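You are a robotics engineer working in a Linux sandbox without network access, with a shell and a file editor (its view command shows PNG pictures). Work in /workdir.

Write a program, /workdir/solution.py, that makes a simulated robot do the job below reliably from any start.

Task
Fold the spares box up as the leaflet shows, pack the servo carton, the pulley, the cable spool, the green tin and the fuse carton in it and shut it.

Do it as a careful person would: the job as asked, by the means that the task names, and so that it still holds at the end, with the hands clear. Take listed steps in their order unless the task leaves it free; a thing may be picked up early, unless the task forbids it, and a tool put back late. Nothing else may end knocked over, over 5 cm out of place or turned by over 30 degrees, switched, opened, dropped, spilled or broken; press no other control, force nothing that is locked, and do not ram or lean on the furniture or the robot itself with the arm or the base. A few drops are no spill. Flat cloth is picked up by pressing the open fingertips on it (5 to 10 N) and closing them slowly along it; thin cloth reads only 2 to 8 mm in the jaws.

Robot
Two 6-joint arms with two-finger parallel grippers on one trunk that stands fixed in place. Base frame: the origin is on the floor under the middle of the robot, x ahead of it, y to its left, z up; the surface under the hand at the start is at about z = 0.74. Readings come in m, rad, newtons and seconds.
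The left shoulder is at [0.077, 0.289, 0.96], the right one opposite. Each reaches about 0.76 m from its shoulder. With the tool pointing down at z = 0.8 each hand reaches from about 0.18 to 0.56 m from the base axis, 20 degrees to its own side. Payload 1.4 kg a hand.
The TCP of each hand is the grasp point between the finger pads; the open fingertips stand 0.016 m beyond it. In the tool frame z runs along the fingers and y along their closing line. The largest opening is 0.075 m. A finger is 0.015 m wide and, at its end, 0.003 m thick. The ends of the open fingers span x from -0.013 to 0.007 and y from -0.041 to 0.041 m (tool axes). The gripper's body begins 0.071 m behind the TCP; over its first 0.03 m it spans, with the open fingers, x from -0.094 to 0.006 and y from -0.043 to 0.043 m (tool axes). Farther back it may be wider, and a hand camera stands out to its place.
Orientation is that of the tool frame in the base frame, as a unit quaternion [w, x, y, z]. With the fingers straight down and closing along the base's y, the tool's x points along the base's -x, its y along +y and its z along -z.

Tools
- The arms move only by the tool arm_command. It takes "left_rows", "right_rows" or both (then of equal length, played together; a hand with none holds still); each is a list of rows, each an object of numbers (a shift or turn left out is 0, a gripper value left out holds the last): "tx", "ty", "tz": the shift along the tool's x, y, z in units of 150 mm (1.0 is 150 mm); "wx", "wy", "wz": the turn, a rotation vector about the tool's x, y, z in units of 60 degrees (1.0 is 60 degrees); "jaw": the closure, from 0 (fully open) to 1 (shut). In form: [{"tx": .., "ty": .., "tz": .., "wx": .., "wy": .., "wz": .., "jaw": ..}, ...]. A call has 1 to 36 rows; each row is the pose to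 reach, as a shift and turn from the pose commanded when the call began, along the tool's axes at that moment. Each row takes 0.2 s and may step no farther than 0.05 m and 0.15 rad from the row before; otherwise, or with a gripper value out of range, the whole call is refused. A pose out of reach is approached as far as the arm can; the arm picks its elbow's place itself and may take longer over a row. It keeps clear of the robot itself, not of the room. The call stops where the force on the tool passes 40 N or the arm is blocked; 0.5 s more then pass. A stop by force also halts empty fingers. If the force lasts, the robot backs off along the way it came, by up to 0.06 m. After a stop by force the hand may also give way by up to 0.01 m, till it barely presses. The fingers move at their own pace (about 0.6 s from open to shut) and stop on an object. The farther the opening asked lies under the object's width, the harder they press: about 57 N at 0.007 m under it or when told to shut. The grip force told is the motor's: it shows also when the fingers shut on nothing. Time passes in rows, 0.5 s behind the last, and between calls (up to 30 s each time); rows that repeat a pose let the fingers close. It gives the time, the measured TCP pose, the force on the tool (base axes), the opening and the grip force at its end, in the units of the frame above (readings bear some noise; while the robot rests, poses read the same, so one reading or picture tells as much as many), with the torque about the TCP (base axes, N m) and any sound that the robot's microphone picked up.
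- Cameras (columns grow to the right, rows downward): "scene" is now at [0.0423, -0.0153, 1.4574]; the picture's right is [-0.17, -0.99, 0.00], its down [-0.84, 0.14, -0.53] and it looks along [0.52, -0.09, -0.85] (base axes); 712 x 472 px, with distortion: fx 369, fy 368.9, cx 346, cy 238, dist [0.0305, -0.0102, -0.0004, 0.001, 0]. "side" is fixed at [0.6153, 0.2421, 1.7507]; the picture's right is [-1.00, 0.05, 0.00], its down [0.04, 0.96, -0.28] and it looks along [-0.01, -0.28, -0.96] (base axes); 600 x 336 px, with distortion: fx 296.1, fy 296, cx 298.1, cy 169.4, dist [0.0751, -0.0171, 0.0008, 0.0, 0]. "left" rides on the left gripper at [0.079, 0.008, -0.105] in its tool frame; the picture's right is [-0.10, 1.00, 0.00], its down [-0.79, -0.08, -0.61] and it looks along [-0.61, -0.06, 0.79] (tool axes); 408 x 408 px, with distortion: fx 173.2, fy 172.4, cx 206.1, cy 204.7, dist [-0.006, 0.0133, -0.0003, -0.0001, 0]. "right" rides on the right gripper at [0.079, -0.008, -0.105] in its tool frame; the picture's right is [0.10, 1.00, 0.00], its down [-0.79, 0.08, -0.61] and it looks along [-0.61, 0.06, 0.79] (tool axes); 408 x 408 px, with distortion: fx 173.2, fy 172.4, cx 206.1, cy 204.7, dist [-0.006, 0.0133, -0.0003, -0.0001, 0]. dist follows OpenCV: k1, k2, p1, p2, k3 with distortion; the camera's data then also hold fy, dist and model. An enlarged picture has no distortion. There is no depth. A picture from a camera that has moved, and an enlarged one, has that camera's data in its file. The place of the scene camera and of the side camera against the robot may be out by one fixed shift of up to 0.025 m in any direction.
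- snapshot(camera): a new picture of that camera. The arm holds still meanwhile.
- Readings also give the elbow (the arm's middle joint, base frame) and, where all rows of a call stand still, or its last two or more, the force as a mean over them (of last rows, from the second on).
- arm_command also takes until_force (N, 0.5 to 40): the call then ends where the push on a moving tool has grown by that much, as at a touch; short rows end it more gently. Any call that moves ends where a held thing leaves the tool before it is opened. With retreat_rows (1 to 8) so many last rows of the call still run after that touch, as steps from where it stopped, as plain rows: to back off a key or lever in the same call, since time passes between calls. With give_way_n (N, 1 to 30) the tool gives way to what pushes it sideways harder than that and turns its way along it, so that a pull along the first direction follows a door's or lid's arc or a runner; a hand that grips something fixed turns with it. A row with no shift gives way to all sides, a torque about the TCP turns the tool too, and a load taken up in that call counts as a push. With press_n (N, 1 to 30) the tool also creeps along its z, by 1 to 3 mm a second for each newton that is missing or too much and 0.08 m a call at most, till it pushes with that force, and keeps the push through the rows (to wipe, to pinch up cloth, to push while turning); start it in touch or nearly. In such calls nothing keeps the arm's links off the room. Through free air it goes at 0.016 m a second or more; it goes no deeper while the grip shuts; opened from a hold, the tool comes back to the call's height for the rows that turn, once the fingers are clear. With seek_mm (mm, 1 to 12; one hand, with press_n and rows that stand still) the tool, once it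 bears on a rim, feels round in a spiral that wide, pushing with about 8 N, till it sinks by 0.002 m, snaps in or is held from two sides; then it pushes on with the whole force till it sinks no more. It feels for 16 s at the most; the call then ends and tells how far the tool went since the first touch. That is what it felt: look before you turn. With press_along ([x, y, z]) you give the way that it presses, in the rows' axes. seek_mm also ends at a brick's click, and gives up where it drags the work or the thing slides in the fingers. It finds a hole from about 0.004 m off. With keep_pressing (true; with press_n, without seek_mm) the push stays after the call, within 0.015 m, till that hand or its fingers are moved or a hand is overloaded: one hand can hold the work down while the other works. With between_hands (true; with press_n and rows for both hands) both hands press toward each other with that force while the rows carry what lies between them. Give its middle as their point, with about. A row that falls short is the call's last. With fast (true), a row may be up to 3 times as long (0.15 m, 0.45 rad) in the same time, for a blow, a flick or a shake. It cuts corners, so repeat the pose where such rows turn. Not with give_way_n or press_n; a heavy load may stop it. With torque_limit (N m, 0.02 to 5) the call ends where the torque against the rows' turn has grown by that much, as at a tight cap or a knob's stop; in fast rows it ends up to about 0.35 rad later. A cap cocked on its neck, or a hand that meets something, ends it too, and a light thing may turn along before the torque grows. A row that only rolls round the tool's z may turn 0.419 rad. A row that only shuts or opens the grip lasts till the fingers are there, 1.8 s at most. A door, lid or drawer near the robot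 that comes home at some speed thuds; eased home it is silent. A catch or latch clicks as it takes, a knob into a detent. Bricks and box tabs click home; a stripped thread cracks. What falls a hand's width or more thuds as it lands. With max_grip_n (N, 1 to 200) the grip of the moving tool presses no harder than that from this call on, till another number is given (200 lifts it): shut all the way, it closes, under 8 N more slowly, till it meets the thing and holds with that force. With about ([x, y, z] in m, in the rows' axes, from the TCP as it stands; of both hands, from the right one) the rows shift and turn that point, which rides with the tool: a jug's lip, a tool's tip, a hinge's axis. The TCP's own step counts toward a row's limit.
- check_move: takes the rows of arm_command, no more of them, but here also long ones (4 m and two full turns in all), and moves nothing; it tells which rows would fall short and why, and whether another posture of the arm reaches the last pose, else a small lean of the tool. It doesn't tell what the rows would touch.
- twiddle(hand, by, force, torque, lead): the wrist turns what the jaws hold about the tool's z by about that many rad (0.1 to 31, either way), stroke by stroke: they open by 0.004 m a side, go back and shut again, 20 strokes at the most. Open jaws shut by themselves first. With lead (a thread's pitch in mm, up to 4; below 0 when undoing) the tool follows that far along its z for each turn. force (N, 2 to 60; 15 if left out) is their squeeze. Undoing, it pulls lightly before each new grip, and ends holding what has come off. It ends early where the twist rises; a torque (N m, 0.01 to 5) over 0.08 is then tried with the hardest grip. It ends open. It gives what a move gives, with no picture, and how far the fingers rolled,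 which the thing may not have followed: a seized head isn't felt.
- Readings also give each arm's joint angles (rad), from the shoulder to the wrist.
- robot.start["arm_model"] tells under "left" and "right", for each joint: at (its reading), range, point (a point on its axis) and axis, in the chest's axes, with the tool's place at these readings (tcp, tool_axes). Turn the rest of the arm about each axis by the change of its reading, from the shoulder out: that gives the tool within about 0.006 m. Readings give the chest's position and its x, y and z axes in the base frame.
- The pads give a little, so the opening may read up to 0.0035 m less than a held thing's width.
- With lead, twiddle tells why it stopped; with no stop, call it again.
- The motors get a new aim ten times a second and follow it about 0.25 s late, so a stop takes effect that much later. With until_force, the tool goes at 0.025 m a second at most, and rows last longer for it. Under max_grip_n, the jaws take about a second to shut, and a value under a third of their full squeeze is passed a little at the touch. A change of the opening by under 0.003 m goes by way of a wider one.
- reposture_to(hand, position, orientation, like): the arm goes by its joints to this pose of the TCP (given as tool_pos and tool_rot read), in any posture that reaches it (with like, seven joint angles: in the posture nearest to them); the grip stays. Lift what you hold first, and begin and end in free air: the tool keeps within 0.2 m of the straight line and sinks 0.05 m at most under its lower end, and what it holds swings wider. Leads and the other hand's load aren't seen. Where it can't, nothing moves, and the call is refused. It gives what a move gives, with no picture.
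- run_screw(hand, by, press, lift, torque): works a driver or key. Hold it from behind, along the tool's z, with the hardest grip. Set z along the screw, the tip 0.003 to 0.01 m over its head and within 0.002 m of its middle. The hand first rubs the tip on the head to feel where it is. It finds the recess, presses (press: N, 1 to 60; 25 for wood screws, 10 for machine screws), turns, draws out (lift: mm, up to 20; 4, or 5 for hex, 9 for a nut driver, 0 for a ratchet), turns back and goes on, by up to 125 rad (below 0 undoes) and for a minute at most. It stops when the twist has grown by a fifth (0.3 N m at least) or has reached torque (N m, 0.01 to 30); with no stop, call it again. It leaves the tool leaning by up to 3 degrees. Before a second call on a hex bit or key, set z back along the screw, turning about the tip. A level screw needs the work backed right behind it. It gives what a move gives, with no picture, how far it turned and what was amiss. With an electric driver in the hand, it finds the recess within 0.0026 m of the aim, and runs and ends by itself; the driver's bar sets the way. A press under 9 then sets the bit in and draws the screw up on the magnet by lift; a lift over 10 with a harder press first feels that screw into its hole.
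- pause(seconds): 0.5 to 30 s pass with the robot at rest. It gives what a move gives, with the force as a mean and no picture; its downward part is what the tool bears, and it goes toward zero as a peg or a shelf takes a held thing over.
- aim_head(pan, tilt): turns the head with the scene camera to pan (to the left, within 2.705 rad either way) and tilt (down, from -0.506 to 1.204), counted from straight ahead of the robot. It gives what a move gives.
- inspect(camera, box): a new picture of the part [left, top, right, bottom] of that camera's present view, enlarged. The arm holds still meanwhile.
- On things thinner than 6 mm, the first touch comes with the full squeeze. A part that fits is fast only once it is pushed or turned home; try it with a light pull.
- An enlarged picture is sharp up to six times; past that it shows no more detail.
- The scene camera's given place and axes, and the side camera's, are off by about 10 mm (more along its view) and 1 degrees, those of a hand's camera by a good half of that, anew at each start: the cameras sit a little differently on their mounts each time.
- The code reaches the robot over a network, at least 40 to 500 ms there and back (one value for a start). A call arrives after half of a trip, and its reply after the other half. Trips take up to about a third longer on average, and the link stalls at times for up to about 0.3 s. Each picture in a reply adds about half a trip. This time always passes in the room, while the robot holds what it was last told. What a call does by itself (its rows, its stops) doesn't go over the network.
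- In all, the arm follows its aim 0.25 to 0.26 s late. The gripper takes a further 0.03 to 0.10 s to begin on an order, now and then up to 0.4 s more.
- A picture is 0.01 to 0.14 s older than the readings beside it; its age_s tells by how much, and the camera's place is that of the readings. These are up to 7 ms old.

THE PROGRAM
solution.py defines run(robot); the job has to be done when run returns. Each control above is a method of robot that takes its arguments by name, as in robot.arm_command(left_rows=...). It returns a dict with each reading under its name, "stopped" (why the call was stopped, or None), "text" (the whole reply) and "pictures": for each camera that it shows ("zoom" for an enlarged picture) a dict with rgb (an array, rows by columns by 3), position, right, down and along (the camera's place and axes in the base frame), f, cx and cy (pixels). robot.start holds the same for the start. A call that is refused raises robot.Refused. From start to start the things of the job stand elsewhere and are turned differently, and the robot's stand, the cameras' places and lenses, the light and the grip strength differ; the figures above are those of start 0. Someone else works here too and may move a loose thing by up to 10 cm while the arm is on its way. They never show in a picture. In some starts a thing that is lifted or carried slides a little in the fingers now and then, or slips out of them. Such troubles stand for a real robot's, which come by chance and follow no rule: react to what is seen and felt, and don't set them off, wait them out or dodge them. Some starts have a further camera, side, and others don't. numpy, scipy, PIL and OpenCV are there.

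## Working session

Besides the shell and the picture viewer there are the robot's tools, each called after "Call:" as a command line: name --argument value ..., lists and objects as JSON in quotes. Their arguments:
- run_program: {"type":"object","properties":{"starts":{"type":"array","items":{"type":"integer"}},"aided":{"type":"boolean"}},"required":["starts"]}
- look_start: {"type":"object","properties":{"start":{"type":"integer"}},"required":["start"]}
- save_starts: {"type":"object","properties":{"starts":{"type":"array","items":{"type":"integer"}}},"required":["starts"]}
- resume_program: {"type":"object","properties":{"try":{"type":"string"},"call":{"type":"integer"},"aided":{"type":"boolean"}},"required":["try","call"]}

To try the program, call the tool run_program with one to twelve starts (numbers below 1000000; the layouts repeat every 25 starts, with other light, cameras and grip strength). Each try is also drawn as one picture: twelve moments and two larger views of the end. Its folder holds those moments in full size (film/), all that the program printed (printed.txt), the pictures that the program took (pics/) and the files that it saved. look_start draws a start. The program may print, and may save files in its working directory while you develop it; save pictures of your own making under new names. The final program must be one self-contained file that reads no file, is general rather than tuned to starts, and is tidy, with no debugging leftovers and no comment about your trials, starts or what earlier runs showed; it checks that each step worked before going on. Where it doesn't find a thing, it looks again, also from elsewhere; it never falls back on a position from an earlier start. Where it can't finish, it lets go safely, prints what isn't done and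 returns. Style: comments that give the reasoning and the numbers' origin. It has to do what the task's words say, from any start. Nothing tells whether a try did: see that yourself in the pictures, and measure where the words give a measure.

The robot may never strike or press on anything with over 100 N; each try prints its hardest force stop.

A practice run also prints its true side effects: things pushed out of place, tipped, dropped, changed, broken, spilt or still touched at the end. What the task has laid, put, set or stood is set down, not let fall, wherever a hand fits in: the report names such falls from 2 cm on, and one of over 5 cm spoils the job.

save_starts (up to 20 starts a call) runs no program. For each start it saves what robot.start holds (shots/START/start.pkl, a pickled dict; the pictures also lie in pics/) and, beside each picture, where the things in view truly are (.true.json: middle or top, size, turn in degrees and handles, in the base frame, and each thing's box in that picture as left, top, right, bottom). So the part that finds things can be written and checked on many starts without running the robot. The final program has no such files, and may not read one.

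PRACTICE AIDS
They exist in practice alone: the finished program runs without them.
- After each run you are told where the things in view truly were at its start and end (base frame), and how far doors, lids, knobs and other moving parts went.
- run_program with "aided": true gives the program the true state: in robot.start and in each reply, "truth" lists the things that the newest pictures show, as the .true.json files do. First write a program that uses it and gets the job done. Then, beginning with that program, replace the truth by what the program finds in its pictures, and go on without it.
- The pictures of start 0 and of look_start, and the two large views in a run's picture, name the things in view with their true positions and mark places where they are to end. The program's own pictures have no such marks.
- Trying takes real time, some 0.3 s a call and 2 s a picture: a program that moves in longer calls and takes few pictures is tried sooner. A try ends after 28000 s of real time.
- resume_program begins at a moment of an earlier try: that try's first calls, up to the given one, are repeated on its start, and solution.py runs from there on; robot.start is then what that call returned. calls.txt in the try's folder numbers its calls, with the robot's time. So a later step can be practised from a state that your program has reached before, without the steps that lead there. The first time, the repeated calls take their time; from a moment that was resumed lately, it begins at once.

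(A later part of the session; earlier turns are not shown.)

Call:
run_program --starts '[200,201,202,203,204,206,208,211,215,219,222,224]' --aided true

```text
start 200: the program ran to its end; ended at 1525 s after 656 calls; force stops 3, the hardest at 40 N; side effects: none; picture: runs/078_start200/film.png
truly, at the start (base frame, m): spares box middle [0.393, -0.165, 0.741], turned -156.0 degrees; servo carton middle [0.75, -0.021, 0.757], turned 177.0 degrees; spares box inside top [0.394, -0.167, 0.743], turned -156.0 degrees; pulley middle [0.65, -0.01, 0.756], turned 177.0 degrees; cable spool middle [0.758, 0.079, 0.756], turned 177.0 degrees; green tin middle [0.658, 0.11, 0.756], turned 177.0 degrees; fuse carton middle [0.754, 0.172, 0.755], turned 177.0 degrees; spares box front wall middle [0.353, -0.074, 0.741], turned to -0.0 degrees (shut 90.0, open 0.0); spares box right side middle [0.27, -0.219, 0.741], turned to 0.0 degrees (shut 90.0, open 0.0); spares box back wall middle [0.433, -0.256, 0.741], turned to -0.0 degrees (shut 90.0, open 0.0); spares box wall top middle [0.342, -0.05, 0.741], turned to -0.0 degrees (shut 90.0, open 0.0); spares box right front ear middle [0.229, -0.126, 0.741], turned to -0.0 degrees (shut 90.0, open 0.0); spares box inner wall middle [0.332, -0.027, 0.741], turned to 0.0 degrees (shut 90.0, open 0.0); spares box right back ear middle [0.31, -0.309, 0.741], turned to 0.0 degrees (shut 90.0, open 0.0); spares box left side middle [0.516, -0.111, 0.741], turned to 0.0 degrees (shut 90.0, open 0.0); spares box left front ear middle [0.474, -0.018, 0.741], turned to -0.0 degrees (shut 90.0, open 0.0)
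truly, at the end (base frame, m): spares box middle [0.362, -0.094, 0.741], turned -179.0 degrees; servo carton middle [0.322, -0.128, 0.756], turned 61.0 degrees; spares box inside top [0.362, -0.096, 0.743], turned -179.0 degrees; pulley middle [0.399, -0.126, 0.755], turned -124.0 degrees; cable spool middle [0.294, -0.068, 0.755], turned 69.0 degrees; green tin middle [0.362, -0.068, 0.755], turned 112.0 degrees; fuse carton middle [0.427, -0.068, 0.754], turned 106.0 degrees; yellow duster middle [0.146, -0.571, 0.756]; wash dish middle [0.15, -0.573, 0.753], turned -135.0 degrees; red cloth middle [0.307, -0.73, 0.754]; wash dish middle [0.307, -0.73, 0.753], turned -135.0 degrees; spares box right front ear middle [0.278, -0.021, 0.764], turned to 89.6 degrees (shut 90.0, open 0.0); spares box wall top middle [0.361, -0.02, 0.787], turned to 87.8 degrees (shut 90.0, open 0.0); spares box front wall middle [0.361, -0.017, 0.764], turned to 89.4 degrees (shut 90.0, open 0.0); spares box right back ear middle [0.276, -0.168, 0.764], turned to 89.4 degrees (shut 90.0, open 0.0); spares box inner wall middle [0.361, -0.024, 0.765], turned to 91.3 degrees (shut 90.0, open 0.0)
truly, parts that move: spares box front wall turns from 90 (shut) to 0 (open) degrees: -0 at the start, -0.1 to 90.4 on the way, 89.4 at the end; spares box right side turns from 90 (shut) to 0 (open) degrees: 0 at the start, 0 to 138.5 on the way, 89.6 at the end; spares box back wall turns from 90 (shut) to 0 (open) degrees: -0 at the start, -0.5 to 90.7 on the way, 87.4 at the end; spares box wall top turns from 90 (shut) to 0 (open) degrees: -0 at the start, -0 to 97.6 on the way, 87.8 at the end; spares box right front ear turns from 90 (shut) to 0 (open) degrees: -0 at the start, -8.5 to 140.1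 on the way, 89.6 at the end; spares box inner wall turns from 90 (shut) to 0 (open) degrees: 0 at the start, -1.3 to 109.6 on the way, 91.3 at the end; spares box right back ear turns from 90 (shut) to 0 (open) degrees: 0 at the start, -8.5 to 158 on the way, 89.4 at the end; spares box left side turns from 90 (shut) to 0 (open) degrees: 0 at the start, 0 to 139.1 on the way, 90.5 at the end
Trying again, since the left back ear sprang back.

start 201: the program ran to its end; ended at 1567 s after 684 calls; force stops 0; side effects: none; picture: runs/078_start201/film.png
truly, at the start (base frame, m): spares box middle [0.28, -0.199, 0.741], turned -141.0 degrees; servo carton middle [0.673, 0.009, 0.757], turned -145.0 degrees; spares box inside top [0.281, -0.2, 0.743], turned -141.0 degrees; pulley middle [0.588, -0.044, 0.756], turned -145.0 degrees; cable spool middle [0.617, 0.092, 0.756], turned -145.0 degrees; green tin middle [0.519, 0.054, 0.756], turned -145.0 degrees; fuse carton middle [0.555, 0.162, 0.755], turned -145.0 degrees; spares box front wall middle [0.218, -0.122, 0.741], turned to -0.0 degrees (shut 90.0, open 0.0); spares box left side middle [0.385, -0.115, 0.741], turned to 0.0 degrees (shut 90.0, open 0.0); spares box wall top middle [0.202, -0.101, 0.741], turned to -0.0 degrees (shut 90.0, open 0.0); spares box left front ear middle [0.321, -0.036, 0.741], turned to -0.0 degrees (shut 90.0, open 0.0); spares box back wall middle [0.342, -0.277, 0.741], turned to -0.0 degrees (shut 90.0, open 0.0); spares box inner wall middle [0.186, -0.082, 0.741], turned to 0.0 degrees (shut 90.0, open 0.0); spares box left back ear middle [0.446, -0.193, 0.741], turned to 0.0 degrees (shut 90.0, open 0.0); spares box right side middle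 [0.175, -0.283, 0.741], turned to 0.0 degrees (shut 90.0, open 0.0); spares box right back ear middle [0.237, -0.36, 0.741], turned to 0.0 degrees (shut 90.0, open 0.0)
truly, at the end (base frame, m): spares box middle [0.4, -0.214, 0.741], turned 164.0 degrees; servo carton middle [0.361, -0.234, 0.756], turned 178.0 degrees; spares box inside top [0.399, -0.215, 0.743], turned 164.0 degrees; pulley middle [0.426, -0.257, 0.755], turned -166.0 degrees; cable spool middle [0.35, -0.166, 0.755], turned -43.0 degrees; green tin middle [0.411, -0.185, 0.755], turned -23.0 degrees; fuse carton middle [0.465, -0.205, 0.754], turned -150.0 degrees; spares box right back ear middle [0.296, -0.26, 0.764], turned to 89.4 degrees (shut 90.0, open 0.0); spares box back wall middle [0.378, -0.288, 0.764], turned to 87.4 degrees (shut 90.0, open 0.0); spares box left back ear middle [0.462, -0.308, 0.764], turned to 89.4 degrees (shut 90.0, open 0.0); spares box lid middle [0.398, -0.22, 0.783], turned to 95.2 degrees (shut 90.0, open 0.0); spares box right lid wing middle [0.297, -0.189, 0.766], turned to 95.5 degrees (shut 90.0, open 0.0); spares box right side middle [0.293, -0.182, 0.764], turned to 89.7 degrees (shut 90.0, open 0.0); yellow duster middle [0.04, -0.677, 0.756]; wash dish middle [0.044, -0.679, 0.753], turned -135.0 degrees; box leaflet middle [0.615, -0.516, 0.873], turned -141.0 degrees
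truly, parts that move: spares box front wall turns from 90 (shut) to 0 (open) degrees: -0 at the start, -0.1 to 92.3 on the way, 89.3 at the end; spares box left side turns from 90 (shut) to 0 (open) degrees: 0 at the start, 0 to 134.4 on the way, 89.8 at the end; spares box wall top turns from 90 (shut) to 0 (open) degrees: -0 at the start, -0.1 to 98.7 on the way, 90.1 at the end; spares box left front ear turns from 90 (shut) to 0 (open) degrees: -0 at the start, -0.4 to 141.1 on the way, 89.6 at the end; spares box back wall turns from 90 (shut) to 0 (open) degrees: -0 at the start, -0.5 to 90.6 on the way, 87.4 at the end; spares box inner wall turns from 90 (shut) to 0 (open) degrees: 0 at the start, -1 to 109.5 on the way, 89 at the end; spares box left back ear turns from 90 (shut) to 0 (open) degrees: 0 at the start, -0.4 to 148.8 on the way, 89.4 at the end; spares box right side turns from 90 (shut) to 0 (open) degrees: 0 at the start, 0 to 136.9 on the way, 89.7 at the end
Trying again, since the right hand missed the side wall.

start 202: the program ran to its end; ended at 1720 s after 744 calls; force stops 1, the hardest at 40 N; side effects: none; picture: runs/078_start202/film.png
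truly, at the start (base frame, m): spares box middle [0.268, -0.213, 0.741], turned -135.0 degrees; servo carton middle [0.491, 0.028, 0.757], turned 37.0 degrees; spares box inside top [0.27, -0.215, 0.743], turned -135.0 degrees; pulley middle [0.574, 0.085, 0.756], turned 37.0 degrees; cable spool middle [0.55, -0.053, 0.756], turned 37.0 degrees; green tin middle [0.646, -0.011, 0.756], turned 37.0 degrees; fuse carton middle [0.614, -0.121, 0.755], turned 37.0 degrees; spares box left side middle [0.364, -0.119, 0.741], turned to 0.0 degrees (shut 90.0, open 0.0); spares box left front ear middle [0.292, -0.047, 0.741], turned to -0.0 degrees (shut 90.0, open 0.0); spares box front wall middle [0.199, -0.143, 0.741], turned to -0.0 degrees (shut 90.0, open 0.0); spares box wall top middle [0.18, -0.124, 0.741], turned to -0.0 degrees (shut 90.0, open 0.0); spares box left back ear middle [0.433, -0.19, 0.741], turned to 0.0 degrees (shut 90.0, open 0.0); spares box inner wall middle [0.163, -0.106, 0.741], turned to 0.0 degrees (shut 90.0, open 0.0); spares box back wall middle [0.338, -0.284, 0.741], turned to -0.0 degrees (shut 90.0, open 0.0); spares box right side middle [0.173, -0.308, 0.741], turned to 0.0 degrees (shut 90.0, open 0.0); spares box left lid wing middle [0.495, -0.266, 0.741], turned to 0.0 degrees (shut 90.0, open 0.0)
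truly, at the end (base frame, m): spares box middle [0.325, -0.184, 0.741], turned 180.0 degrees; servo carton middle [0.288, -0.218, 0.756], turned -15.0 degrees; spares box inside top [0.325, -0.186, 0.743], turned 180.0 degrees; pulley middle [0.361, -0.219, 0.755], turned 108.0 degrees; cable spool middle [0.264, -0.155, 0.755], turned 179.0 degrees; green tin middle [0.328, -0.153, 0.755], turned -11.0 degrees; fuse carton middle [0.39, -0.156, 0.754], turned 59.0 degrees; spares box right back ear middle [0.239, -0.258, 0.764], turned to 89.4 degrees (shut 90.0, open 0.0); yellow duster middle [0.075, -0.642, 0.756]; wash dish middle [0.079, -0.643, 0.753], turned -135.0 degrees; spares box back wall middle [0.325, -0.262, 0.764], turned to 87.4 degrees (shut 90.0, open 0.0); spares box left back ear middle [0.411, -0.258, 0.764], turned to 89.4 degrees (shut 90.0, open 0.0); spares box right lid wing middle [0.22, -0.189, 0.766], turned to 96.7 degrees (shut 90.0, open 0.0); spares box lid middle [0.325, -0.191, 0.783], turned to 95.2 degrees (shut 90.0, open 0.0); spares box right side middle [0.214, -0.184, 0.764], turned to 89.7 degrees (shut 90.0, open 0.0); red cloth middle [0.236, -0.8, 0.754]
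truly, parts that move: spares box left side turns from 90 (shut) to 0 (open) degrees: 0 at the start, 0 to 136 on the way, 90.1 at the end; spares box left front ear turns from 90 (shut) to 0 (open) degrees: -0 at the start, -3.2 to 141.8 on the way, 89.6 at the end; spares box front wall turns from 90 (shut) to 0 (open) degrees: -0 at the start, -7 to 93.1 on the way, 89.3 at the end; spares box wall top turns from 90 (shut) to 0 (open) degrees: -0 at the start, -0.1 to 97.4 on the way, 90.1 at the end; spares box left back ear turns from 90 (shut) to 0 (open) degrees: 0 at the start, -3.2 to 158.5 on the way, 89.4 at the end; spares box inner wall turns from 90 (shut) to 0 (open) degrees: 0 at the start, -1.1 to 109.7 on the way, 89 at the end; spares box back wall turns from 90 (shut) to 0 (open) degrees: -0 at the start, -0.8 to 90.6 on the way, 87.4 at the end; spares box right side turns from 90 (shut) to 0 (open) degrees: 0 at the start, 0 to 136.9 on the way, 89.7 at the end
Trying again, since the left side would not fold.
Trying again, since the left front ear jammed.

start 203: the program ran to its end; ended at 1561 s after 678 calls; force stops 5, the hardest at 40 N; side effects: none; picture: runs/078_start203/film.png
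truly, at the start (base frame, m): spares box middle [0.294, -0.179, 0.741], turned -133.0 degrees; servo carton middle [0.72, 0.009, 0.757], turned -129.0 degrees; spares box inside top [0.295, -0.181, 0.743], turned -133.0 degrees; pulley middle [0.653, -0.065, 0.756], turned -129.0 degrees; cable spool middle [0.644, 0.074, 0.756], turned -129.0 degrees; green tin middle [0.56, 0.011, 0.756], turned -129.0 degrees; fuse carton middle [0.566, 0.125, 0.755], turned -129.0 degrees; spares box left front ear middle [0.313, -0.012, 0.741], turned to -0.0 degrees (shut 90.0, open 0.0); spares box front wall middle [0.222, -0.111, 0.741], turned to -0.0 degrees (shut 90.0, open 0.0); spares box back wall middle [0.366, -0.248, 0.741], turned to -0.0 degrees (shut 90.0, open 0.0); spares box wall top middle [0.203, -0.093, 0.741], turned to -0.0 degrees (shut 90.0, open 0.0); spares box right side middle [0.202, -0.277, 0.741], turned to 0.0 degrees (shut 90.0, open 0.0); spares box inner wall middle [0.185, -0.076, 0.741], turned to 0.0 degrees (shut 90.0, open 0.0); spares box left side middle [0.387, -0.082, 0.741], turned to 0.0 degrees (shut 90.0, open 0.0); spares box right back ear middle [0.274, -0.344, 0.741], turned to 0.0 degrees (shut 90.0, open 0.0); spares box left back ear middle [0.458, -0.15, 0.741], turned to 0.0 degrees (shut 90.0, open 0.0)
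truly, at the end (base frame, m): spares box middle [0.389, -0.179, 0.741], turned 160.0 degrees; servo carton middle [0.342, -0.196, 0.756], turned 175.0 degrees; spares box inside top [0.388, -0.181, 0.743], turned 160.0 degrees; pulley middle [0.412, -0.222, 0.755], turned -112.0 degrees; cable spool middle [0.346, -0.129, 0.755], turned -68.0 degrees; green tin middle [0.401, -0.148, 0.755], turned -48.0 degrees; fuse carton middle [0.458, -0.172, 0.754], turned -5.0 degrees; spares box back wall middle [0.363, -0.252, 0.764], turned to 87.3 degrees (shut 90.0, open 0.0); yellow duster middle [0.04, -0.677, 0.756]; wash dish middle [0.044, -0.679, 0.753], turned -135.0 degrees; spares box left back ear middle [0.445, -0.277, 0.763], turned to 89.4 degrees (shut 90.0, open 0.0); spares box lid middle [0.387, -0.186, 0.784], turned to 94.3 degrees (shut 90.0, open 0.0); spares box right lid wing middle [0.288, -0.148, 0.767], turned to 96.0 degrees (shut 90.0, open 0.0); box leaflet middle [0.589, -0.558, 0.873], turned -132.0 degrees; spares box right side middle [0.284, -0.142, 0.764], turned to 89.4 degrees (shut 90.0, open 0.0); red cloth middle [0.201, -0.836, 0.754]
truly, parts that move: spares box left front ear turns from 90 (shut) to 0 (open) degrees: -0 at the start, -7.9 to 142.3 on the way, 89.6 at the end; spares box front wall turns from 90 (shut) to 0 (open) degrees: -0 at the start, -0.2 to 91.7 on the way, 89.4 at the end; spares box back wall turns from 90 (shut) to 0 (open) degrees: -0 at the start, -0.5 to 90.6 on the way, 87.3 at the end; spares box wall top turns from 90 (shut) to 0 (open) degrees: -0 at the start, -0 to 97.5 on the way, 84.7 at the end; spares box right side turns from 90 (shut) to 0 (open) degrees: 0 at the start, 0 to 140.4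 on the way, 89.4 at the end; spares box inner wall turns from 90 (shut) to 0 (open) degrees: 0 at the start, -0.8 to 109 on the way, 94.4 at the end; spares box left side turns from 90 (shut) to 0 (open) degrees: 0 at the start, 0 to 138.2 on the way, 90.9 at the end; spares box right back ear turns from 90 (shut) to 0 (open) degrees: 0 at the start, -12.5 to 157.4 on the way, 89.4 at the end

start 204: the program ran to its end; ended at 1805 s after 687 calls; force stops 0; side effects: none; picture: runs/078_start204/film.png
truly, at the start (base frame, m): spares box middle [0.392, -0.246, 0.741], turned -158.0 degrees; servo carton middle [0.558, 0.085, 0.757], turned 26.0 degrees; spares box inside top [0.392, -0.248, 0.743], turned -158.0 degrees; pulley middle [0.65, 0.125, 0.756], turned 26.0 degrees; cable spool middle [0.601, -0.005, 0.756], turned 26.0 degrees; green tin middle [0.703, 0.017, 0.756], turned 26.0 degrees; fuse carton middle [0.651, -0.084, 0.755], turned 26.0 degrees; spares box front wall middle [0.354, -0.154, 0.741], turned to -0.0 degrees (shut 90.0, open 0.0); spares box wall top middle [0.344, -0.13, 0.741], turned to -0.0 degrees (shut 90.0, open 0.0); spares box inner wall middle [0.334, -0.107, 0.741], turned to 0.0 degrees (shut 90.0, open 0.0); spares box right front ear middle [0.229, -0.203, 0.741], turned to -0.0 degrees (shut 90.0, open 0.0); spares box right side middle [0.268, -0.297, 0.741], turned to 0.0 degrees (shut 90.0, open 0.0); spares box left front ear middle [0.477, -0.101, 0.741], turned to -0.0 degrees (shut 90.0, open 0.0); spares box left side middle [0.516, -0.195, 0.741], turned to 0.0 degrees (shut 90.0, open 0.0); spares box back wall middle [0.43, -0.338, 0.741], turned to -0.0 degrees (shut 90.0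, open 0.0); spares box right back ear middle [0.306, -0.388, 0.741], turned to 0.0 degrees (shut 90.0, open 0.0)
truly, at the end (base frame, m): spares box middle [0.351, -0.141, 0.741], turned -163.0 degrees; servo carton middle [0.325, -0.183, 0.756], turned 136.0 degrees; spares box inside top [0.352, -0.142, 0.743], turned -163.0 degrees; pulley middle [0.396, -0.16, 0.755], turned -20.0 degrees; cable spool middle [0.282, -0.131, 0.755], turned 129.0 degrees; green tin middle [0.344, -0.115, 0.755], turned -41.0 degrees; fuse carton middle [0.412, -0.093, 0.754], turned 61.0 degrees; yellow duster middle [0.145, -0.644, 0.756]; wash dish middle [0.148, -0.647, 0.753], turned -134.0 degrees; spares box right back ear middle [0.29, -0.236, 0.764], turned to 89.4 degrees (shut 90.0, open 0.0); spares box back wall middle [0.374, -0.215, 0.764], turned to 87.4 degrees (shut 90.0, open 0.0); spares box right lid wing middle [0.252, -0.176, 0.767], turned to 97.6 degrees (shut 90.0, open 0.0); spares box right side middle [0.244, -0.173, 0.764], turned to 89.6 degrees (shut 90.0, open 0.0); red cloth middle [0.307, -0.8, 0.754]; spares box wall top middle [0.33, -0.07, 0.787], turned to 87.2 degrees (shut 90.0, open 0.0); wash dish middle [0.307, -0.801, 0.753], turned -135.0 degrees
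truly, parts that move: spares box front wall turns from 90 (shut) to 0 (open) degrees: -0 at the start, -0.2 to 92.5 on the way, 89.4 at the end; spares box wall top turns from 90 (shut) to 0 (open) degrees: -0 at the start, -0 to 98 on the way, 87.2 at the end; spares box inner wall turns from 90 (shut) to 0 (open) degrees: 0 at the start, -0.8 to 109.1 on the way, 91.9 at the end; spares box right front ear turns from 90 (shut) to 0 (open) degrees: -0 at the start, -11.6 to 142.8 on the way, 89.6 at the end; spares box right side turns from 90 (shut) to 0 (open) degrees: 0 at the start, 0 to 140 on the way, 89.6 at the end; spares box left front ear turns from 90 (shut) to 0 (open) degrees: -0 at the start, -9.3 to 144.3 on the way, 89.6 at the end; spares box left side turns from 90 (shut) to 0 (open) degrees: 0 at the start, 0 to 138.9 on the way, 89.6 at the end; spares box back wall turns from 90 (shut) to 0 (open) degrees: -0 at the start, -0.4 to 90.6 on the way, 87.4 at the end
Trying again, since the right front ear sprang back.

start 206: the program ran to its end; ended at 1538 s after 691 calls; force stops 1, the hardest at 40 N; side effects: none; picture: runs/078_start206/film.png
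truly, at the start (base frame, m): spares box middle [0.256, -0.249, 0.741], turned -142.0 degrees; servo carton middle [0.597, -0.156, 0.757], turned 130.0 degrees; spares box inside top [0.257, -0.25, 0.743], turned -142.0 degrees; pulley middle [0.537, -0.076, 0.756], turned 130.0 degrees; cable spool middle [0.676, -0.093, 0.756], turned 130.0 degrees; green tin middle [0.63, 0.001, 0.756], turned 130.0 degrees; fuse carton middle [0.741, -0.026, 0.755], turned 130.0 degrees; spares box left front ear middle [0.299, -0.086, 0.741], turned to -0.0 degrees (shut 90.0, open 0.0); spares box back wall middle [0.317, -0.327, 0.741], turned to -0.0 degrees (shut 90.0, open 0.0); spares box left back ear middle [0.422, -0.244, 0.741], turned to 0.0 degrees (shut 90.0, open 0.0); spares box lid middle [0.375, -0.401, 0.741], turned to 0.0 degrees (shut 90.0, open 0.0); spares box left side middle [0.362, -0.166, 0.741], turned to 0.0 degrees (shut 90.0, open 0.0); spares box inner wall middle [0.163, -0.13, 0.741], turned to 0.0 degrees (shut 90.0, open 0.0); spares box left lid wing middle [0.474, -0.327, 0.741], turned to 0.0 degrees (shut 90.0, open 0.0); spares box wall top middle [0.179, -0.15, 0.741], turned to -0.0 degrees (shut 90.0, open 0.0); spares box right back ear middle [0.211, -0.409, 0.741], turned to 0.0 degrees (shut 90.0, open 0.0)
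truly, at the end (base frame, m): spares box middle [0.362, -0.225, 0.741], turned 179.0 degrees; servo carton middle [0.323, -0.255, 0.756], turned 164.0 degrees; spares box inside top [0.362, -0.227, 0.743], turned 179.0 degrees; pulley middle [0.398, -0.258, 0.755], turned 110.0 degrees; cable spool middle [0.296, -0.192, 0.755], turned -55.0 degrees; green tin middle [0.361, -0.19, 0.755], turned -150.0 degrees; fuse carton middle [0.426, -0.195, 0.754], turned 136.0 degrees; spares box right back ear middle [0.275, -0.297, 0.764], turned to 89.5 degrees (shut 90.0, open 0.0); spares box back wall middle [0.361, -0.302, 0.764], turned to 87.4 degrees (shut 90.0, open 0.0); spares box right lid wing middle [0.257, -0.229, 0.766], turned to 96.6 degrees (shut 90.0, open 0.0); spares box right side middle [0.25, -0.224, 0.764], turned to 89.7 degrees (shut 90.0, open 0.0); spares box lid middle [0.362, -0.232, 0.783], turned to 95.2 degrees (shut 90.0, open 0.0); yellow duster middle [0.04, -0.677, 0.756]; spares box left back ear middle [0.447, -0.299, 0.764], turned to 89.4 degrees (shut 90.0, open 0.0); wash dish middle [0.044, -0.679, 0.753], turned -135.0 degrees; box leaflet middle [0.556, -0.588, 0.873], turned -130.0 degrees
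truly, parts that move: spares box left front ear turns from 90 (shut) to 0 (open) degrees: -0 at the start, -4.2 to 144.6 on the way, 89.6 at the end; spares box back wall turns from 90 (shut) to 0 (open) degrees: -0 at the start, -0.2 to 90.6 on the way, 87.4 at the end; spares box left back ear turns from 90 (shut) to 0 (open) degrees: 0 at the start, -4.2 to 158 on the way, 89.4 at the end; spares box lid turns from 90 (shut) to 0 (open) degrees: 0 at the start, -0.7 to 95.2 on the way, 95.2 at the end; spares box left side turns from 90 (shut) to 0 (open) degrees: 0 at the start, 0 to 136.5 on the way, 90.1 at the end; spares box inner wall turns from 90 (shut) to 0 (open) degrees: 0 at the start, -0.7 to 104.8 on the way, 94 at the end; spares box left lid wing turns from 90 (shut) to 0 (open) degrees: 0 at the start, 0 to 163.2 on the way, 97 at the end; spares box wall top turns from 90 (shut) to 0 (open) degrees: -0 at the start, -0 to 97.5 on the way, 85 at the end

start 208: the program ran to its end; ended at 1553 s after 656 calls; force stops 4, the hardest at 40 N; side effects: none; picture: runs/078_start208/film.png
truly, at the start (base frame, m): spares box middle [0.357, -0.248, 0.741], turned -160.0 degrees; servo carton middle [0.697, 0.088, 0.757], turned -88.0 degrees; spares box inside top [0.357, -0.249, 0.743], turned -160.0 degrees; pulley middle [0.695, -0.012, 0.756], turned -88.0 degrees; cable spool middle [0.597, 0.087, 0.756], turned -88.0 degrees; green tin middle [0.575, -0.015, 0.756], turned -88.0 degrees; fuse carton middle [0.504, 0.075, 0.755], turned -88.0 degrees; spares box front wall middle [0.322, -0.155, 0.741], turned to -0.0 degrees (shut 90.0, open 0.0); spares box wall top middle [0.313, -0.13, 0.741], turned to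 -0.0 degrees (shut 90.0, open 0.0); spares box inner wall middle [0.304, -0.107, 0.741], turned to 0.0 degrees (shut 90.0, open 0.0); spares box right front ear middle [0.195, -0.199, 0.741], turned to -0.0 degrees (shut 90.0, open 0.0); spares box right side middle [0.231, -0.295, 0.741], turned to 0.0 degrees (shut 90.0, open 0.0); spares box left front ear middle [0.446, -0.105, 0.741], turned to -0.0 degrees (shut 90.0, open 0.0); spares box left side middle [0.482, -0.201, 0.741], turned to 0.0 degrees (shut 90.0, open 0.0); spares box back wall middle [0.391, -0.341, 0.741], turned to -0.0 degrees (shut 90.0, open 0.0); spares box right back ear middle [0.266, -0.387, 0.741], turned to 0.0 degrees (shut 90.0, open 0.0)
truly, at the end (base frame, m): spares box middle [0.348, -0.237, 0.741], turned 179.0 degrees; servo carton middle [0.311, -0.27, 0.756], turned -62.0 degrees; spares box inside top [0.348, -0.238, 0.743], turned 179.0 degrees; pulley middle [0.383, -0.271, 0.755], turned -153.0 degrees; cable spool middle [0.287, -0.204, 0.755], turned -88.0 degrees; green tin middle [0.351, -0.207, 0.755], turned 31.0 degrees; fuse carton middle [0.412, -0.209, 0.754], turned 132.0 degrees; spares box back wall middle [0.346, -0.314, 0.764], turned to 87.4 degrees (shut 90.0, open 0.0); yellow duster middle [0.111, -0.677, 0.756]; wash dish middle [0.114, -0.679, 0.753], turned -135.0 degrees; spares box right lid wing middle [0.243, -0.239, 0.766], turned to 96.2 degrees (shut 90.0, open 0.0); spares box right side middle [0.237, -0.234, 0.764], turned to 89.7 degrees (shut 90.0, open 0.0); spares box lid middle [0.348, -0.244, 0.783], turned to 95.2 degrees (shut 90.0, open 0.0); spares box left back ear middle [0.432, -0.312, 0.764], turned to 89.4 degrees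 (shut 90.0, open 0.0); spares box right front ear middle [0.267, -0.161, 0.764], turned to 89.6 degrees (shut 90.0, open 0.0); spares box wall top middle [0.35, -0.163, 0.787], turned to 87.0 degrees (shut 90.0, open 0.0)
truly, parts that move: spares box front wall turns from 90 (shut) to 0 (open) degrees: -0 at the start, -0.2 to 92 on the way, 89.3 at the end; spares box wall top turns from 90 (shut) to 0 (open) degrees: -0 at the start, -0 to 98.1 on the way, 87 at the end; spares box inner wall turns from 90 (shut) to 0 (open) degrees: 0 at the start, -1 to 107.2 on the way, 92.1 at the end; spares box right front ear turns from 90 (shut) to 0 (open) degrees: -0 at the start, -10.6 to 137 on the way, 89.6 at the end; spares box right side turns from 90 (shut) to 0 (open) degrees: 0 at the start, 0 to 139.5 on the way, 89.7 at the end; spares box left front ear turns from 90 (shut) to 0 (open) degrees: -0 at the start, -7.8 to 141 on the way, 89.6 at the end; spares box left side turns from 90 (shut) to 0 (open) degrees: 0 at the start, 0 to 138.2 on the way, 90.3 at the end; spares box back wall turns from 90 (shut) to 0 (open) degrees: -0 at the start, -0.2 to 90.6 on the way, 87.4 at the end

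start 211: the program ran to its end; ended at 1637 s after 647 calls; force stops 1, the hardest at 40 N; side effects: none; picture: runs/078_start211/film.png
truly, at the start (base frame, m): spares box middle [0.272, -0.186, 0.741], turned -134.0 degrees; servo carton middle [0.736, -0.02, 0.757], turned -127.0 degrees; spares box inside top [0.273, -0.187, 0.743], turned -134.0 degrees; pulley middle [0.672, -0.097, 0.756], turned -127.0 degrees; cable spool middle [0.657, 0.042, 0.756], turned -127.0 degrees; green tin middle [0.576, -0.025, 0.756], turned -127.0 degrees; fuse carton middle [0.576, 0.089, 0.755], turned -127.0 degrees; spares box left side middle [0.365, -0.09, 0.741], turned to 0.0 degrees (shut 90.0, open 0.0); spares box left back ear middle [0.436, -0.159, 0.741], turned to 0.0 degrees (shut 90.0, open 0.0); spares box back wall middle [0.343, -0.255, 0.741], turned to -0.0 degrees (shut 90.0, open 0.0); spares box left lid wing middle [0.499, -0.234, 0.741], turned to 0.0 degrees (shut 90.0, open 0.0); spares box left front ear middle [0.292, -0.019, 0.741], turned to -0.0 degrees (shut 90.0, open 0.0); spares box front wall middle [0.201, -0.116, 0.741], turned to -0.0 degrees (shut 90.0, open 0.0); spares box lid middle [0.41, -0.321, 0.741], turned to 0.0 degrees (shut 90.0, open 0.0); spares box wall top middle [0.182, -0.098, 0.741], turned to -0.0 degrees (shut 90.0, open 0.0); spares box inner wall middle [0.164, -0.081, 0.741], turned to 0.0 degrees (shut 90.0, open 0.0)
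truly, at the end (base frame, m): spares box middle [0.348, -0.254, 0.741], turned -178.0 degrees; servo carton middle [0.311, -0.291, 0.756], turned 107.0 degrees; spares box inside top [0.348, -0.255, 0.743], turned -178.0 degrees; pulley middle [0.386, -0.286, 0.755], turned 51.0 degrees; cable spool middle [0.285, -0.226, 0.755], turned -90.0 degrees; green tin middle [0.348, -0.223, 0.755], turned 45.0 degrees; fuse carton middle [0.408, -0.223, 0.754], turned -133.0 degrees; spares box right back ear middle [0.264, -0.33, 0.764], turned to 89.4 degrees (shut 90.0, open 0.0); spares box back wall middle [0.351, -0.331, 0.764], turned to 87.4 degrees (shut 90.0, open 0.0); spares box right lid wing middle [0.242, -0.263, 0.766], turned to 94.1 degrees (shut 90.0, open 0.0); spares box right side middle [0.236, -0.258, 0.764], turned to 89.7 degrees (shut 90.0, open 0.0); spares box lid middle [0.348, -0.261, 0.783], turned to 95.2 degrees (shut 90.0, open 0.0); yellow duster middle [0.075, -0.642, 0.756]; wash dish middle [0.079, -0.643, 0.753], turned -135.0 degrees; spares box left back ear middle [0.436, -0.324, 0.764], turned to 89.4 degrees (shut 90.0, open 0.0); spares box right front ear middle [0.262, -0.183, 0.764], turned to 89.6 degrees (shut 90.0, open 0.0)
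truly, parts that move: spares box left side turns from 90 (shut) to 0 (open) degrees: 0 at the start, 0 to 137.1 on the way, 89.9 at the end; spares box left back ear turns from 90 (shut) to 0 (open) degrees: 0 at the start, -5.6 to 153.3 on the way, 89.4 at the end; spares box back wall turns from 90 (shut) to 0 (open) degrees: -0 at the start, -0.9 to 90.6 on the way, 87.4 at the end; spares box left lid wing turns from 90 (shut) to 0 (open) degrees: 0 at the start, 0 to 159.6 on the way, 94.7 at the end; spares box left front ear turns from 90 (shut) to 0 (open) degrees: -0 at the start, -5.6 to 142 on the way, 89.6 at the end; spares box front wall turns from 90 (shut) to 0 (open) degrees: -0 at the start, -0.2 to 92.1 on the way, 89.3 at the end; spares box lid turns from 90 (shut) to 0 (open) degrees: 0 at the start, -0.8 to 95.2 on the way, 95.2 at the end; spares box wall top turns from 90 (shut) to 0 (open) degrees: -0 at the start, -0.1 to 98.4 on the way, 87.5 at the end

start 215: the program ran to its end; ended at 1429 s after 590 calls; force stops 1, the hardest at 40 N; side effects: none; picture: runs/078_start215/film.png
truly, at the start (base frame, m): spares box middle [0.348, -0.17, 0.741], turned -119.0 degrees; servo carton middle [0.376, 0.249, 0.757], turned 36.0 degrees; spares box inside top [0.349, -0.171, 0.743], turned -119.0 degrees; pulley middle [0.459, 0.303, 0.756], turned 36.0 degrees; cable spool middle [0.433, 0.166, 0.756], turned 36.0 degrees; green tin middle [0.53, 0.206, 0.756], turned 36.0 degrees; fuse carton middle [0.496, 0.097, 0.755], turned 36.0 degrees; spares box front wall middle [0.261, -0.122, 0.741], turned to -0.0 degrees (shut 90.0, open 0.0); spares box wall top middle [0.238, -0.11, 0.741], turned to -0.0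 degrees (shut 90.0, open 0.0); spares box inner wall middle [0.216, -0.098, 0.741], turned to 0.0 degrees (shut 90.0, open 0.0); spares box left front ear middle [0.323, -0.004, 0.741], turned to -0.0 degrees (shut 90.0, open 0.0); spares box left side middle [0.412, -0.052, 0.741], turned to 0.0 degrees (shut 90.0, open 0.0); spares box back wall middle [0.435, -0.218, 0.741], turned to -0.0 degrees (shut 90.0, open 0.0); spares box right front ear middle [0.194, -0.239, 0.741], turned to -0.0 degrees (shut 90.0, open 0.0); spares box left back ear middle [0.499, -0.1, 0.741], turned to 0.0 degrees (shut 90.0, open 0.0); spares box right side middle [0.283, -0.288, 0.741], turned to 0.0 degrees (shut 90.0, open 0.0)
truly, at the end (base frame, m): spares box middle [0.322, -0.07, 0.741], turned -180.0 degrees; servo carton middle [0.285, -0.106, 0.756], turned 15.0 degrees; spares box inside top [0.322, -0.071, 0.743], turned -180.0 degrees; pulley middle [0.357, -0.105, 0.755], turned -13.0 degrees; cable spool middle [0.256, -0.039, 0.755], turned 108.0 degrees; green tin middle [0.325, -0.044, 0.755], turned 46.0 degrees; fuse carton middle [0.385, -0.042, 0.754], turned -134.0 degrees; spares tray middle [0.471, 0.198, 0.746], turned 36.0 degrees; spares box wall top middle [0.321, 0.004, 0.787], turned to 87.2 degrees (shut 90.0, open 0.0); spares box right front ear middle [0.238, 0.003, 0.764], turned to 89.6 degrees (shut 90.0, open 0.0); spares box front wall middle [0.321, 0.007, 0.764], turned to 89.3 degrees (shut 90.0, open 0.0); spares box inner wall middle [0.321, 0.0, 0.765], turned to 91.9 degrees (shut 90.0, open 0.0); spares box lid flap middle [0.321, -0.005, 0.762], turned to 84.4 degrees (shut 90.0, open 0.0); spares box left front ear middle [0.404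, 0.004, 0.764], turned to 89.6 degrees (shut 90.0, open 0.0); yellow duster middle [0.508, -0.65, 0.756]; wash dish middle [0.511, -0.649, 0.753], turned -90.0 degrees
truly, parts that move: spares box front wall turns from 90 (shut) to 0 (open) degrees: -0 at the start, -5.6 to 93.6 on the way, 89.3 at the end; spares box wall top turns from 90 (shut) to 0 (open) degrees: -0 at the start, -0.1 to 98 on the way, 87.2 at the end; spares box inner wall turns from 90 (shut) to 0 (open) degrees: 0 at the start, -0.9 to 109 on the way, 91.9 at the end; spares box left front ear turns from 90 (shut) to 0 (open) degrees: -0 at the start, -6.9 to 135.4 on the way, 89.6 at the end; spares box left side turns from 90 (shut) to 0 (open) degrees: 0 at the start, 0 to 137.8 on the way, 89.7 at the end; spares box back wall turns from 90 (shut) to 0 (open) degrees: -0 at the start, -0.4 to 90.6 on the way, 87.4 at the end; spares box right front ear turns from 90 (shut) to 0 (open) degrees: -0 at the start, -2 to 136.1 on the way, 89.6 at the end; spares box left back ear turns from 90 (shut) to 0 (open) degrees: 0 at the start, -6.9 to 155.7 on the way, 89.4 at the end
Trying again, since the left front ear jammed.

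start 219: the program ran to its end; ended at 1635 s after 625 calls; force stops 0; side effects: none; picture: runs/078_start219/film.png
truly, at the start (base frame, m): spares box middle [0.32, -0.228, 0.741], turned -123.0 degrees; servo carton middle [0.458, -0.008, 0.757], turned 67.0 degrees; spares box inside top [0.322, -0.229, 0.743], turned -123.0 degrees; pulley middle [0.501, 0.082, 0.756], turned 67.0 degrees; cable spool middle [0.549, -0.049, 0.756], turned 67.0 degrees; green tin middle [0.612, 0.035, 0.756], turned 67.0 degrees; fuse carton middle [0.638, -0.076, 0.755], turned 67.0 degrees; spares box left side middle [0.394, -0.116, 0.741], turned to 0.0 degrees (shut 90.0, open 0.0); spares box front wall middle [0.237, -0.174, 0.741], turned to -0.0 degrees (shut 90.0, open 0.0); spares box back wall middle [0.404, -0.282, 0.741], turned to -0.0 degrees (shut 90.0, open 0.0); spares box wall top middle [0.216, -0.159, 0.741], turned to -0.0 degrees (shut 90.0, open 0.0); spares box left back ear middle [0.476, -0.17, 0.741], turned to 0.0 degrees (shut 90.0, open 0.0); spares box left front ear middle [0.308, -0.06, 0.741], turned to -0.0 degrees (shut 90.0, open 0.0); spares box inner wall middle [0.194, -0.146, 0.741], turned to 0.0 degrees (shut 90.0, open 0.0); spares box right side middle [0.247, -0.34, 0.741], turned to 0.0 degrees (shut 90.0, open 0.0); spares box lid middle [0.482, -0.334, 0.741], turned to 0.0 degrees (shut 90.0, open 0.0)
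truly, at the end (base frame, m): spares box middle [0.364, -0.252, 0.741], turned 178.0 degrees; servo carton middle [0.324, -0.284, 0.756], turned -3.0 degrees; spares box inside top [0.364, -0.254, 0.743], turned 178.0 degrees; pulley middle [0.405, -0.286, 0.755], turned -146.0 degrees; cable spool middle [0.302, -0.223, 0.755], turned 80.0 degrees; green tin middle [0.366, -0.225, 0.755], turned 100.0 degrees; fuse carton middle [0.43, -0.223, 0.754], turned 57.0 degrees; spares box right back ear middle [0.275, -0.323, 0.764], turned to 89.4 degrees (shut 90.0, open 0.0); spares box back wall middle [0.361, -0.33, 0.764], turned to 87.4 degrees (shut 90.0, open 0.0); spares box right lid wing middle [0.259, -0.254, 0.766], turned to 97.9 degrees (shut 90.0, open 0.0); spares box right side middle [0.252, -0.249, 0.764], turned to 89.6 degrees (shut 90.0, open 0.0); spares box lid middle [0.363, -0.259, 0.783], turned to 95.0 degrees (shut 90.0, open 0.0); spares box left back ear middle [0.448, -0.328, 0.764], turned to 89.4 degrees (shut 90.0, open 0.0); yellow duster middle [0.04, -0.677, 0.756]; wash dish middle [0.044, -0.679, 0.753], turned -135.0 degrees; spares box right front ear middle [0.283, -0.176, 0.764], turned to 89.6 degrees (shut 90.0, open 0.0)
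truly, parts that move: spares box left side turns from 90 (shut) to 0 (open) degrees: 0 at the start, 0 to 137.7 on the way, 89.6 at the end; spares box front wall turns from 90 (shut) to 0 (open) degrees: -0 at the start, -0.2 to 93.6 on the way, 89.3 at the end; spares box back wall turns from 90 (shut) to 0 (open) degrees: -0 at the start, -1.3 to 90.6 on the way, 87.4 at the end; spares box wall top turns from 90 (shut) to 0 (open) degrees: -0 at the start, -0 to 98.2 on the way, 88.9 at the end; spares box left back ear turns from 90 (shut) to 0 (open) degrees: 0 at the start, -6.7 to 153.3 on the way, 89.4 at the end; spares box left front ear turns from 90 (shut) to 0 (open) degrees: -0 at the start, -6.8 to 143.3 on the way, 89.6 at the end; spares box inner wall turns from 90 (shut) to 0 (open) degrees: 0 at the start, -0.9 to 108.7 on the way, 90.2 at the end; spares box right side turns from 90 (shut) to 0 (open) degrees: 0 at the start, 0 to 137 on the way, 89.6 at the end

start 222: the program ran to its end; ended at 1774 s after 707 calls; force stops 2, the hardest at 40 N; side effects: none; picture: runs/078_start222/film.png
truly, at the start (base frame, m): spares box middle [0.397, -0.171, 0.741], turned -51.0 degrees; servo carton middle [0.365, 0.161, 0.757], turned 109.0 degrees; spares box inside top [0.398, -0.17, 0.743], turned -51.0 degrees; pulley middle [0.337, 0.258, 0.756], turned 109.0 degrees; cable spool middle [0.46, 0.192, 0.756], turned 109.0 degrees; green tin middle [0.451, 0.296, 0.756], turned 109.0 degrees; fuse carton middle [0.545, 0.231, 0.755], turned 109.0 degrees; spares box left side middle [0.313, -0.066, 0.741], turned to 0.0 degrees (shut 90.0, open 0.0); spares box left front ear middle [0.233, -0.13, 0.741], turned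 to -0.0 degrees (shut 90.0, open 0.0); spares tray middle [0.439, 0.237, 0.746], turned 109.0 degrees; spares box left back ear middle [0.39, -0.005, 0.741], turned to 0.0 degrees (shut 90.0, open 0.0); spares box front wall middle [0.319, -0.233, 0.741], turned to -0.0 degrees (shut 90.0, open 0.0); spares box left lid wing middle [0.472, 0.049, 0.741], turned to 0.0 degrees (shut 90.0, open 0.0); spares box wall top middle [0.299, -0.249, 0.741], turned to -0.0 degrees (shut 90.0, open 0.0); spares box back wall middle [0.474, -0.109, 0.741], turned to -0.0 degrees (shut 90.0, open 0.0); spares box inner wall middle [0.279, -0.265, 0.741], turned to 0.0 degrees (shut 90.0, open 0.0)
truly, at the end (base frame, m): spares box middle [0.341, -0.05, 0.741], turned 179.0 degrees; servo carton middle [0.306, -0.084, 0.756], turned -168.0 degrees; spares box inside top [0.341, -0.052, 0.743], turned 179.0 degrees; pulley middle [0.375, -0.084, 0.755], turned 163.0 degrees; cable spool middle [0.278, -0.022, 0.755], turned -178.0 degrees; green tin middle [0.342, -0.025, 0.755], turned 63.0 degrees; fuse carton middle [0.404, -0.026, 0.754], turned 44.0 degrees; spares box lid flap middle [0.339, -0.253, 0.88], turned to 64.9 degrees (shut 90.0, open 0.0); spares tray middle [0.439, 0.237, 0.746], turned 109.0 degrees; spares box right lid wing middle [0.234, -0.203, 0.822], turned to 96.1 degrees (shut 90.0, open 0.0); spares box lid middle [0.339, -0.215, 0.809], turned to 35.3 degrees (shut 90.0, open 0.0); spares box wall top middle [0.342, 0.024, 0.787], turned to 87.8 degrees (shut 90.0, open 0.0); spares box right front ear middle [0.259, 0.025, 0.764], turned to 89.6 degrees (shut 90.0, open 0.0); spares box front wall middle [0.342, 0.027, 0.764], turned to 89.4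 degrees (shut 90.0, open 0.0); spares box inner wall middle [0.342, 0.02, 0.765], turned to 91.2 degrees (shut 90.0, open 0.0); spares box left lid wing middle [0.444, -0.205, 0.822], turned to 98.8 degrees (shut 90.0, open 0.0)
truly, parts that move: spares box left side turns from 90 (shut) to 0 (open) degrees: 0 at the start, 0 to 137.6 on the way, 91.4 at the end; spares box left front ear turns from 90 (shut) to 0 (open) degrees: -0 at the start, -6.7 to 143.6 on the way, 89.6 at the end; spares box left back ear turns from 90 (shut) to 0 (open) degrees: 0 at the start, -6.7 to 161.7 on the way, 92.3 at the end; spares box front wall turns from 90 (shut) to 0 (open) degrees: -0 at the start, -0.1 to 92 on the way, 89.4 at the end; spares box left lid wing turns from 90 (shut) to 0 (open) degrees: 0 at the start, 0 to 165.1 on the way, 98.8 at the end; spares box wall top turns from 90 (shut) to 0 (open) degrees: -0 at the start, -0 to 96.7 on the way, 87.8 at the end; spares box back wall turns from 90 (shut) to 0 (open) degrees: -0 at the start, -0.2 to 83.4 on the way, 15.3 at the end; spares box inner wall turns from 90 (shut) to 0 (open) degrees: 0 at the start, -1.2 to 109.8 on the way, 91.2 at the end
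Trying again, since the left back ear sprang back.
Trying again, since the left back ear sprang back.
Trying again, since the right hand missed the side wall.
Trying again, since the right hand missed the side wall.
Trying again, since the right hand missed the side wall.
Trying again, since the right hand missed the side wall.
Trying again, since the right hand missed the side wall.
Trying again, since the right hand missed the side wall.
Trying again, since a hand was stopped at the lid.
Trying again, since no hand can get at the lid.
Trying again, since no hand can get at the lid.
Trying again, since no hand can get at the lid.
Trying again, since no hand can get at the lid.
Trying again, since no hand can get at the lid.
Trying again, since no hand can get at the lid.

start 224: the program ran to its end; ended at 1691 s after 756 calls; force stops 3, the hardest at 40 N; side effects: none; picture: runs/078_start224/film.png
truly, at the start (base frame, m): spares box middle [0.363, -0.142, 0.741], turned -175.0 degrees; servo carton middle [0.675, 0.04, 0.757], turned -154.0 degrees; spares box inside top [0.363, -0.144, 0.743], turned -175.0 degrees; pulley middle [0.582, 0.001, 0.756], turned -154.0 degrees; cable spool middle [0.632, 0.131, 0.756], turned -154.0 degrees; green tin middle [0.53, 0.109, 0.756], turned -154.0 degrees; fuse carton middle [0.583, 0.21, 0.755], turned -154.0 degrees; spares box right side middle [0.229, -0.154, 0.741], turned to 0.0 degrees (shut 90.0, open 0.0); spares box back wall middle [0.372, -0.241, 0.741], turned to -0.0 degrees (shut 90.0, open 0.0); spares box right back ear middle [0.238, -0.252, 0.741], turned to 0.0 degrees (shut 90.0, open 0.0); spares box front wall middle [0.354, -0.043, 0.741], turned to -0.0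 degrees (shut 90.0, open 0.0); spares box right front ear middle [0.221, -0.052, 0.741], turned to -0.0 degrees (shut 90.0, open 0.0); spares box wall top middle [0.352, -0.017, 0.741], turned to -0.0 degrees (shut 90.0, open 0.0); spares box inner wall middle [0.35, 0.008, 0.741], turned to 0.0 degrees (shut 90.0, open 0.0); spares box left side middle [0.497, -0.13, 0.741], turned to 0.0 degrees (shut 90.0, open 0.0); spares box lid middle [0.38, -0.334, 0.741], turned to 0.0 degrees (shut 90.0, open 0.0)
truly, at the end (base frame, m): spares box middle [0.403, -0.186, 0.741], turned 161.0 degrees; servo carton middle [0.357, -0.208, 0.756], turned 86.0 degrees; spares box inside top [0.403, -0.187, 0.743], turned 161.0 degrees; pulley middle [0.427, -0.229, 0.755], turned -19.0 degrees; cable spool middle [0.353, -0.139, 0.755], turned -52.0 degrees; green tin middle [0.416, -0.159, 0.755], turned -52.0 degrees; fuse carton middle [0.472, -0.181, 0.754], turned -153.0 degrees; yellow duster middle [0.111, -0.607, 0.756]; wash dish middle [0.114, -0.608, 0.753], turned -135.0 degrees; spares box right back ear middle [0.298, -0.227, 0.764], turned to 89.4 degrees (shut 90.0, open 0.0); spares box back wall middle [0.378, -0.259, 0.764], turned to 87.4 degrees (shut 90.0, open 0.0); red cloth middle [0.271, -0.765, 0.754]; spares box left back ear middle [0.461, -0.283, 0.764], turned to 89.4 degrees (shut 90.0, open 0.0); wash dish middle [0.271, -0.765, 0.753], turned -135.0 degrees; spares box lid middle [0.401, -0.192, 0.783], turned to 95.2 degrees (shut 90.0, open 0.0); spares box right lid wing middle [0.302, -0.156, 0.766], turned to 96.8 degrees (shut 90.0, open 0.0)
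truly, parts that move: spares box right side turns from 90 (shut) to 0 (open) degrees: 0 at the start, 0 to 137.9 on the way, 89.7 at the end; spares box back wall turns from 90 (shut) to 0 (open) degrees: -0 at the start, -0.1 to 90.6 on the way, 87.4 at the end; spares box right back ear turns from 90 (shut) to 0 (open) degrees: 0 at the start, -7.1 to 163.2 on the way, 89.4 at the end; spares box front wall turns from 90 (shut) to 0 (open) degrees: -0 at the start, -2.7 to 93.6 on the way, 89.4 at the end; spares box right front ear turns from 90 (shut) to 0 (open) degrees: -0 at the start, -7.1 to 139.2 on the way, 89.6 at the end; spares box wall top turns from 90 (shut) to 0 (open) degrees: -0 at the start, -0 to 106.1 on the way, 93.1 at the end; spares box inner wall turns from 90 (shut) to 0 (open) degrees: 0 at the start, -0.9 to 109.3 on the way, 86 at the end; spares box left side turns from 90 (shut) to 0 (open) degrees: 0 at the start, 0 to 133.3 on the way, 89.8 at the end
Trying again, since the left front ear jammed.
Trying again, since the tabs did not click home.
```

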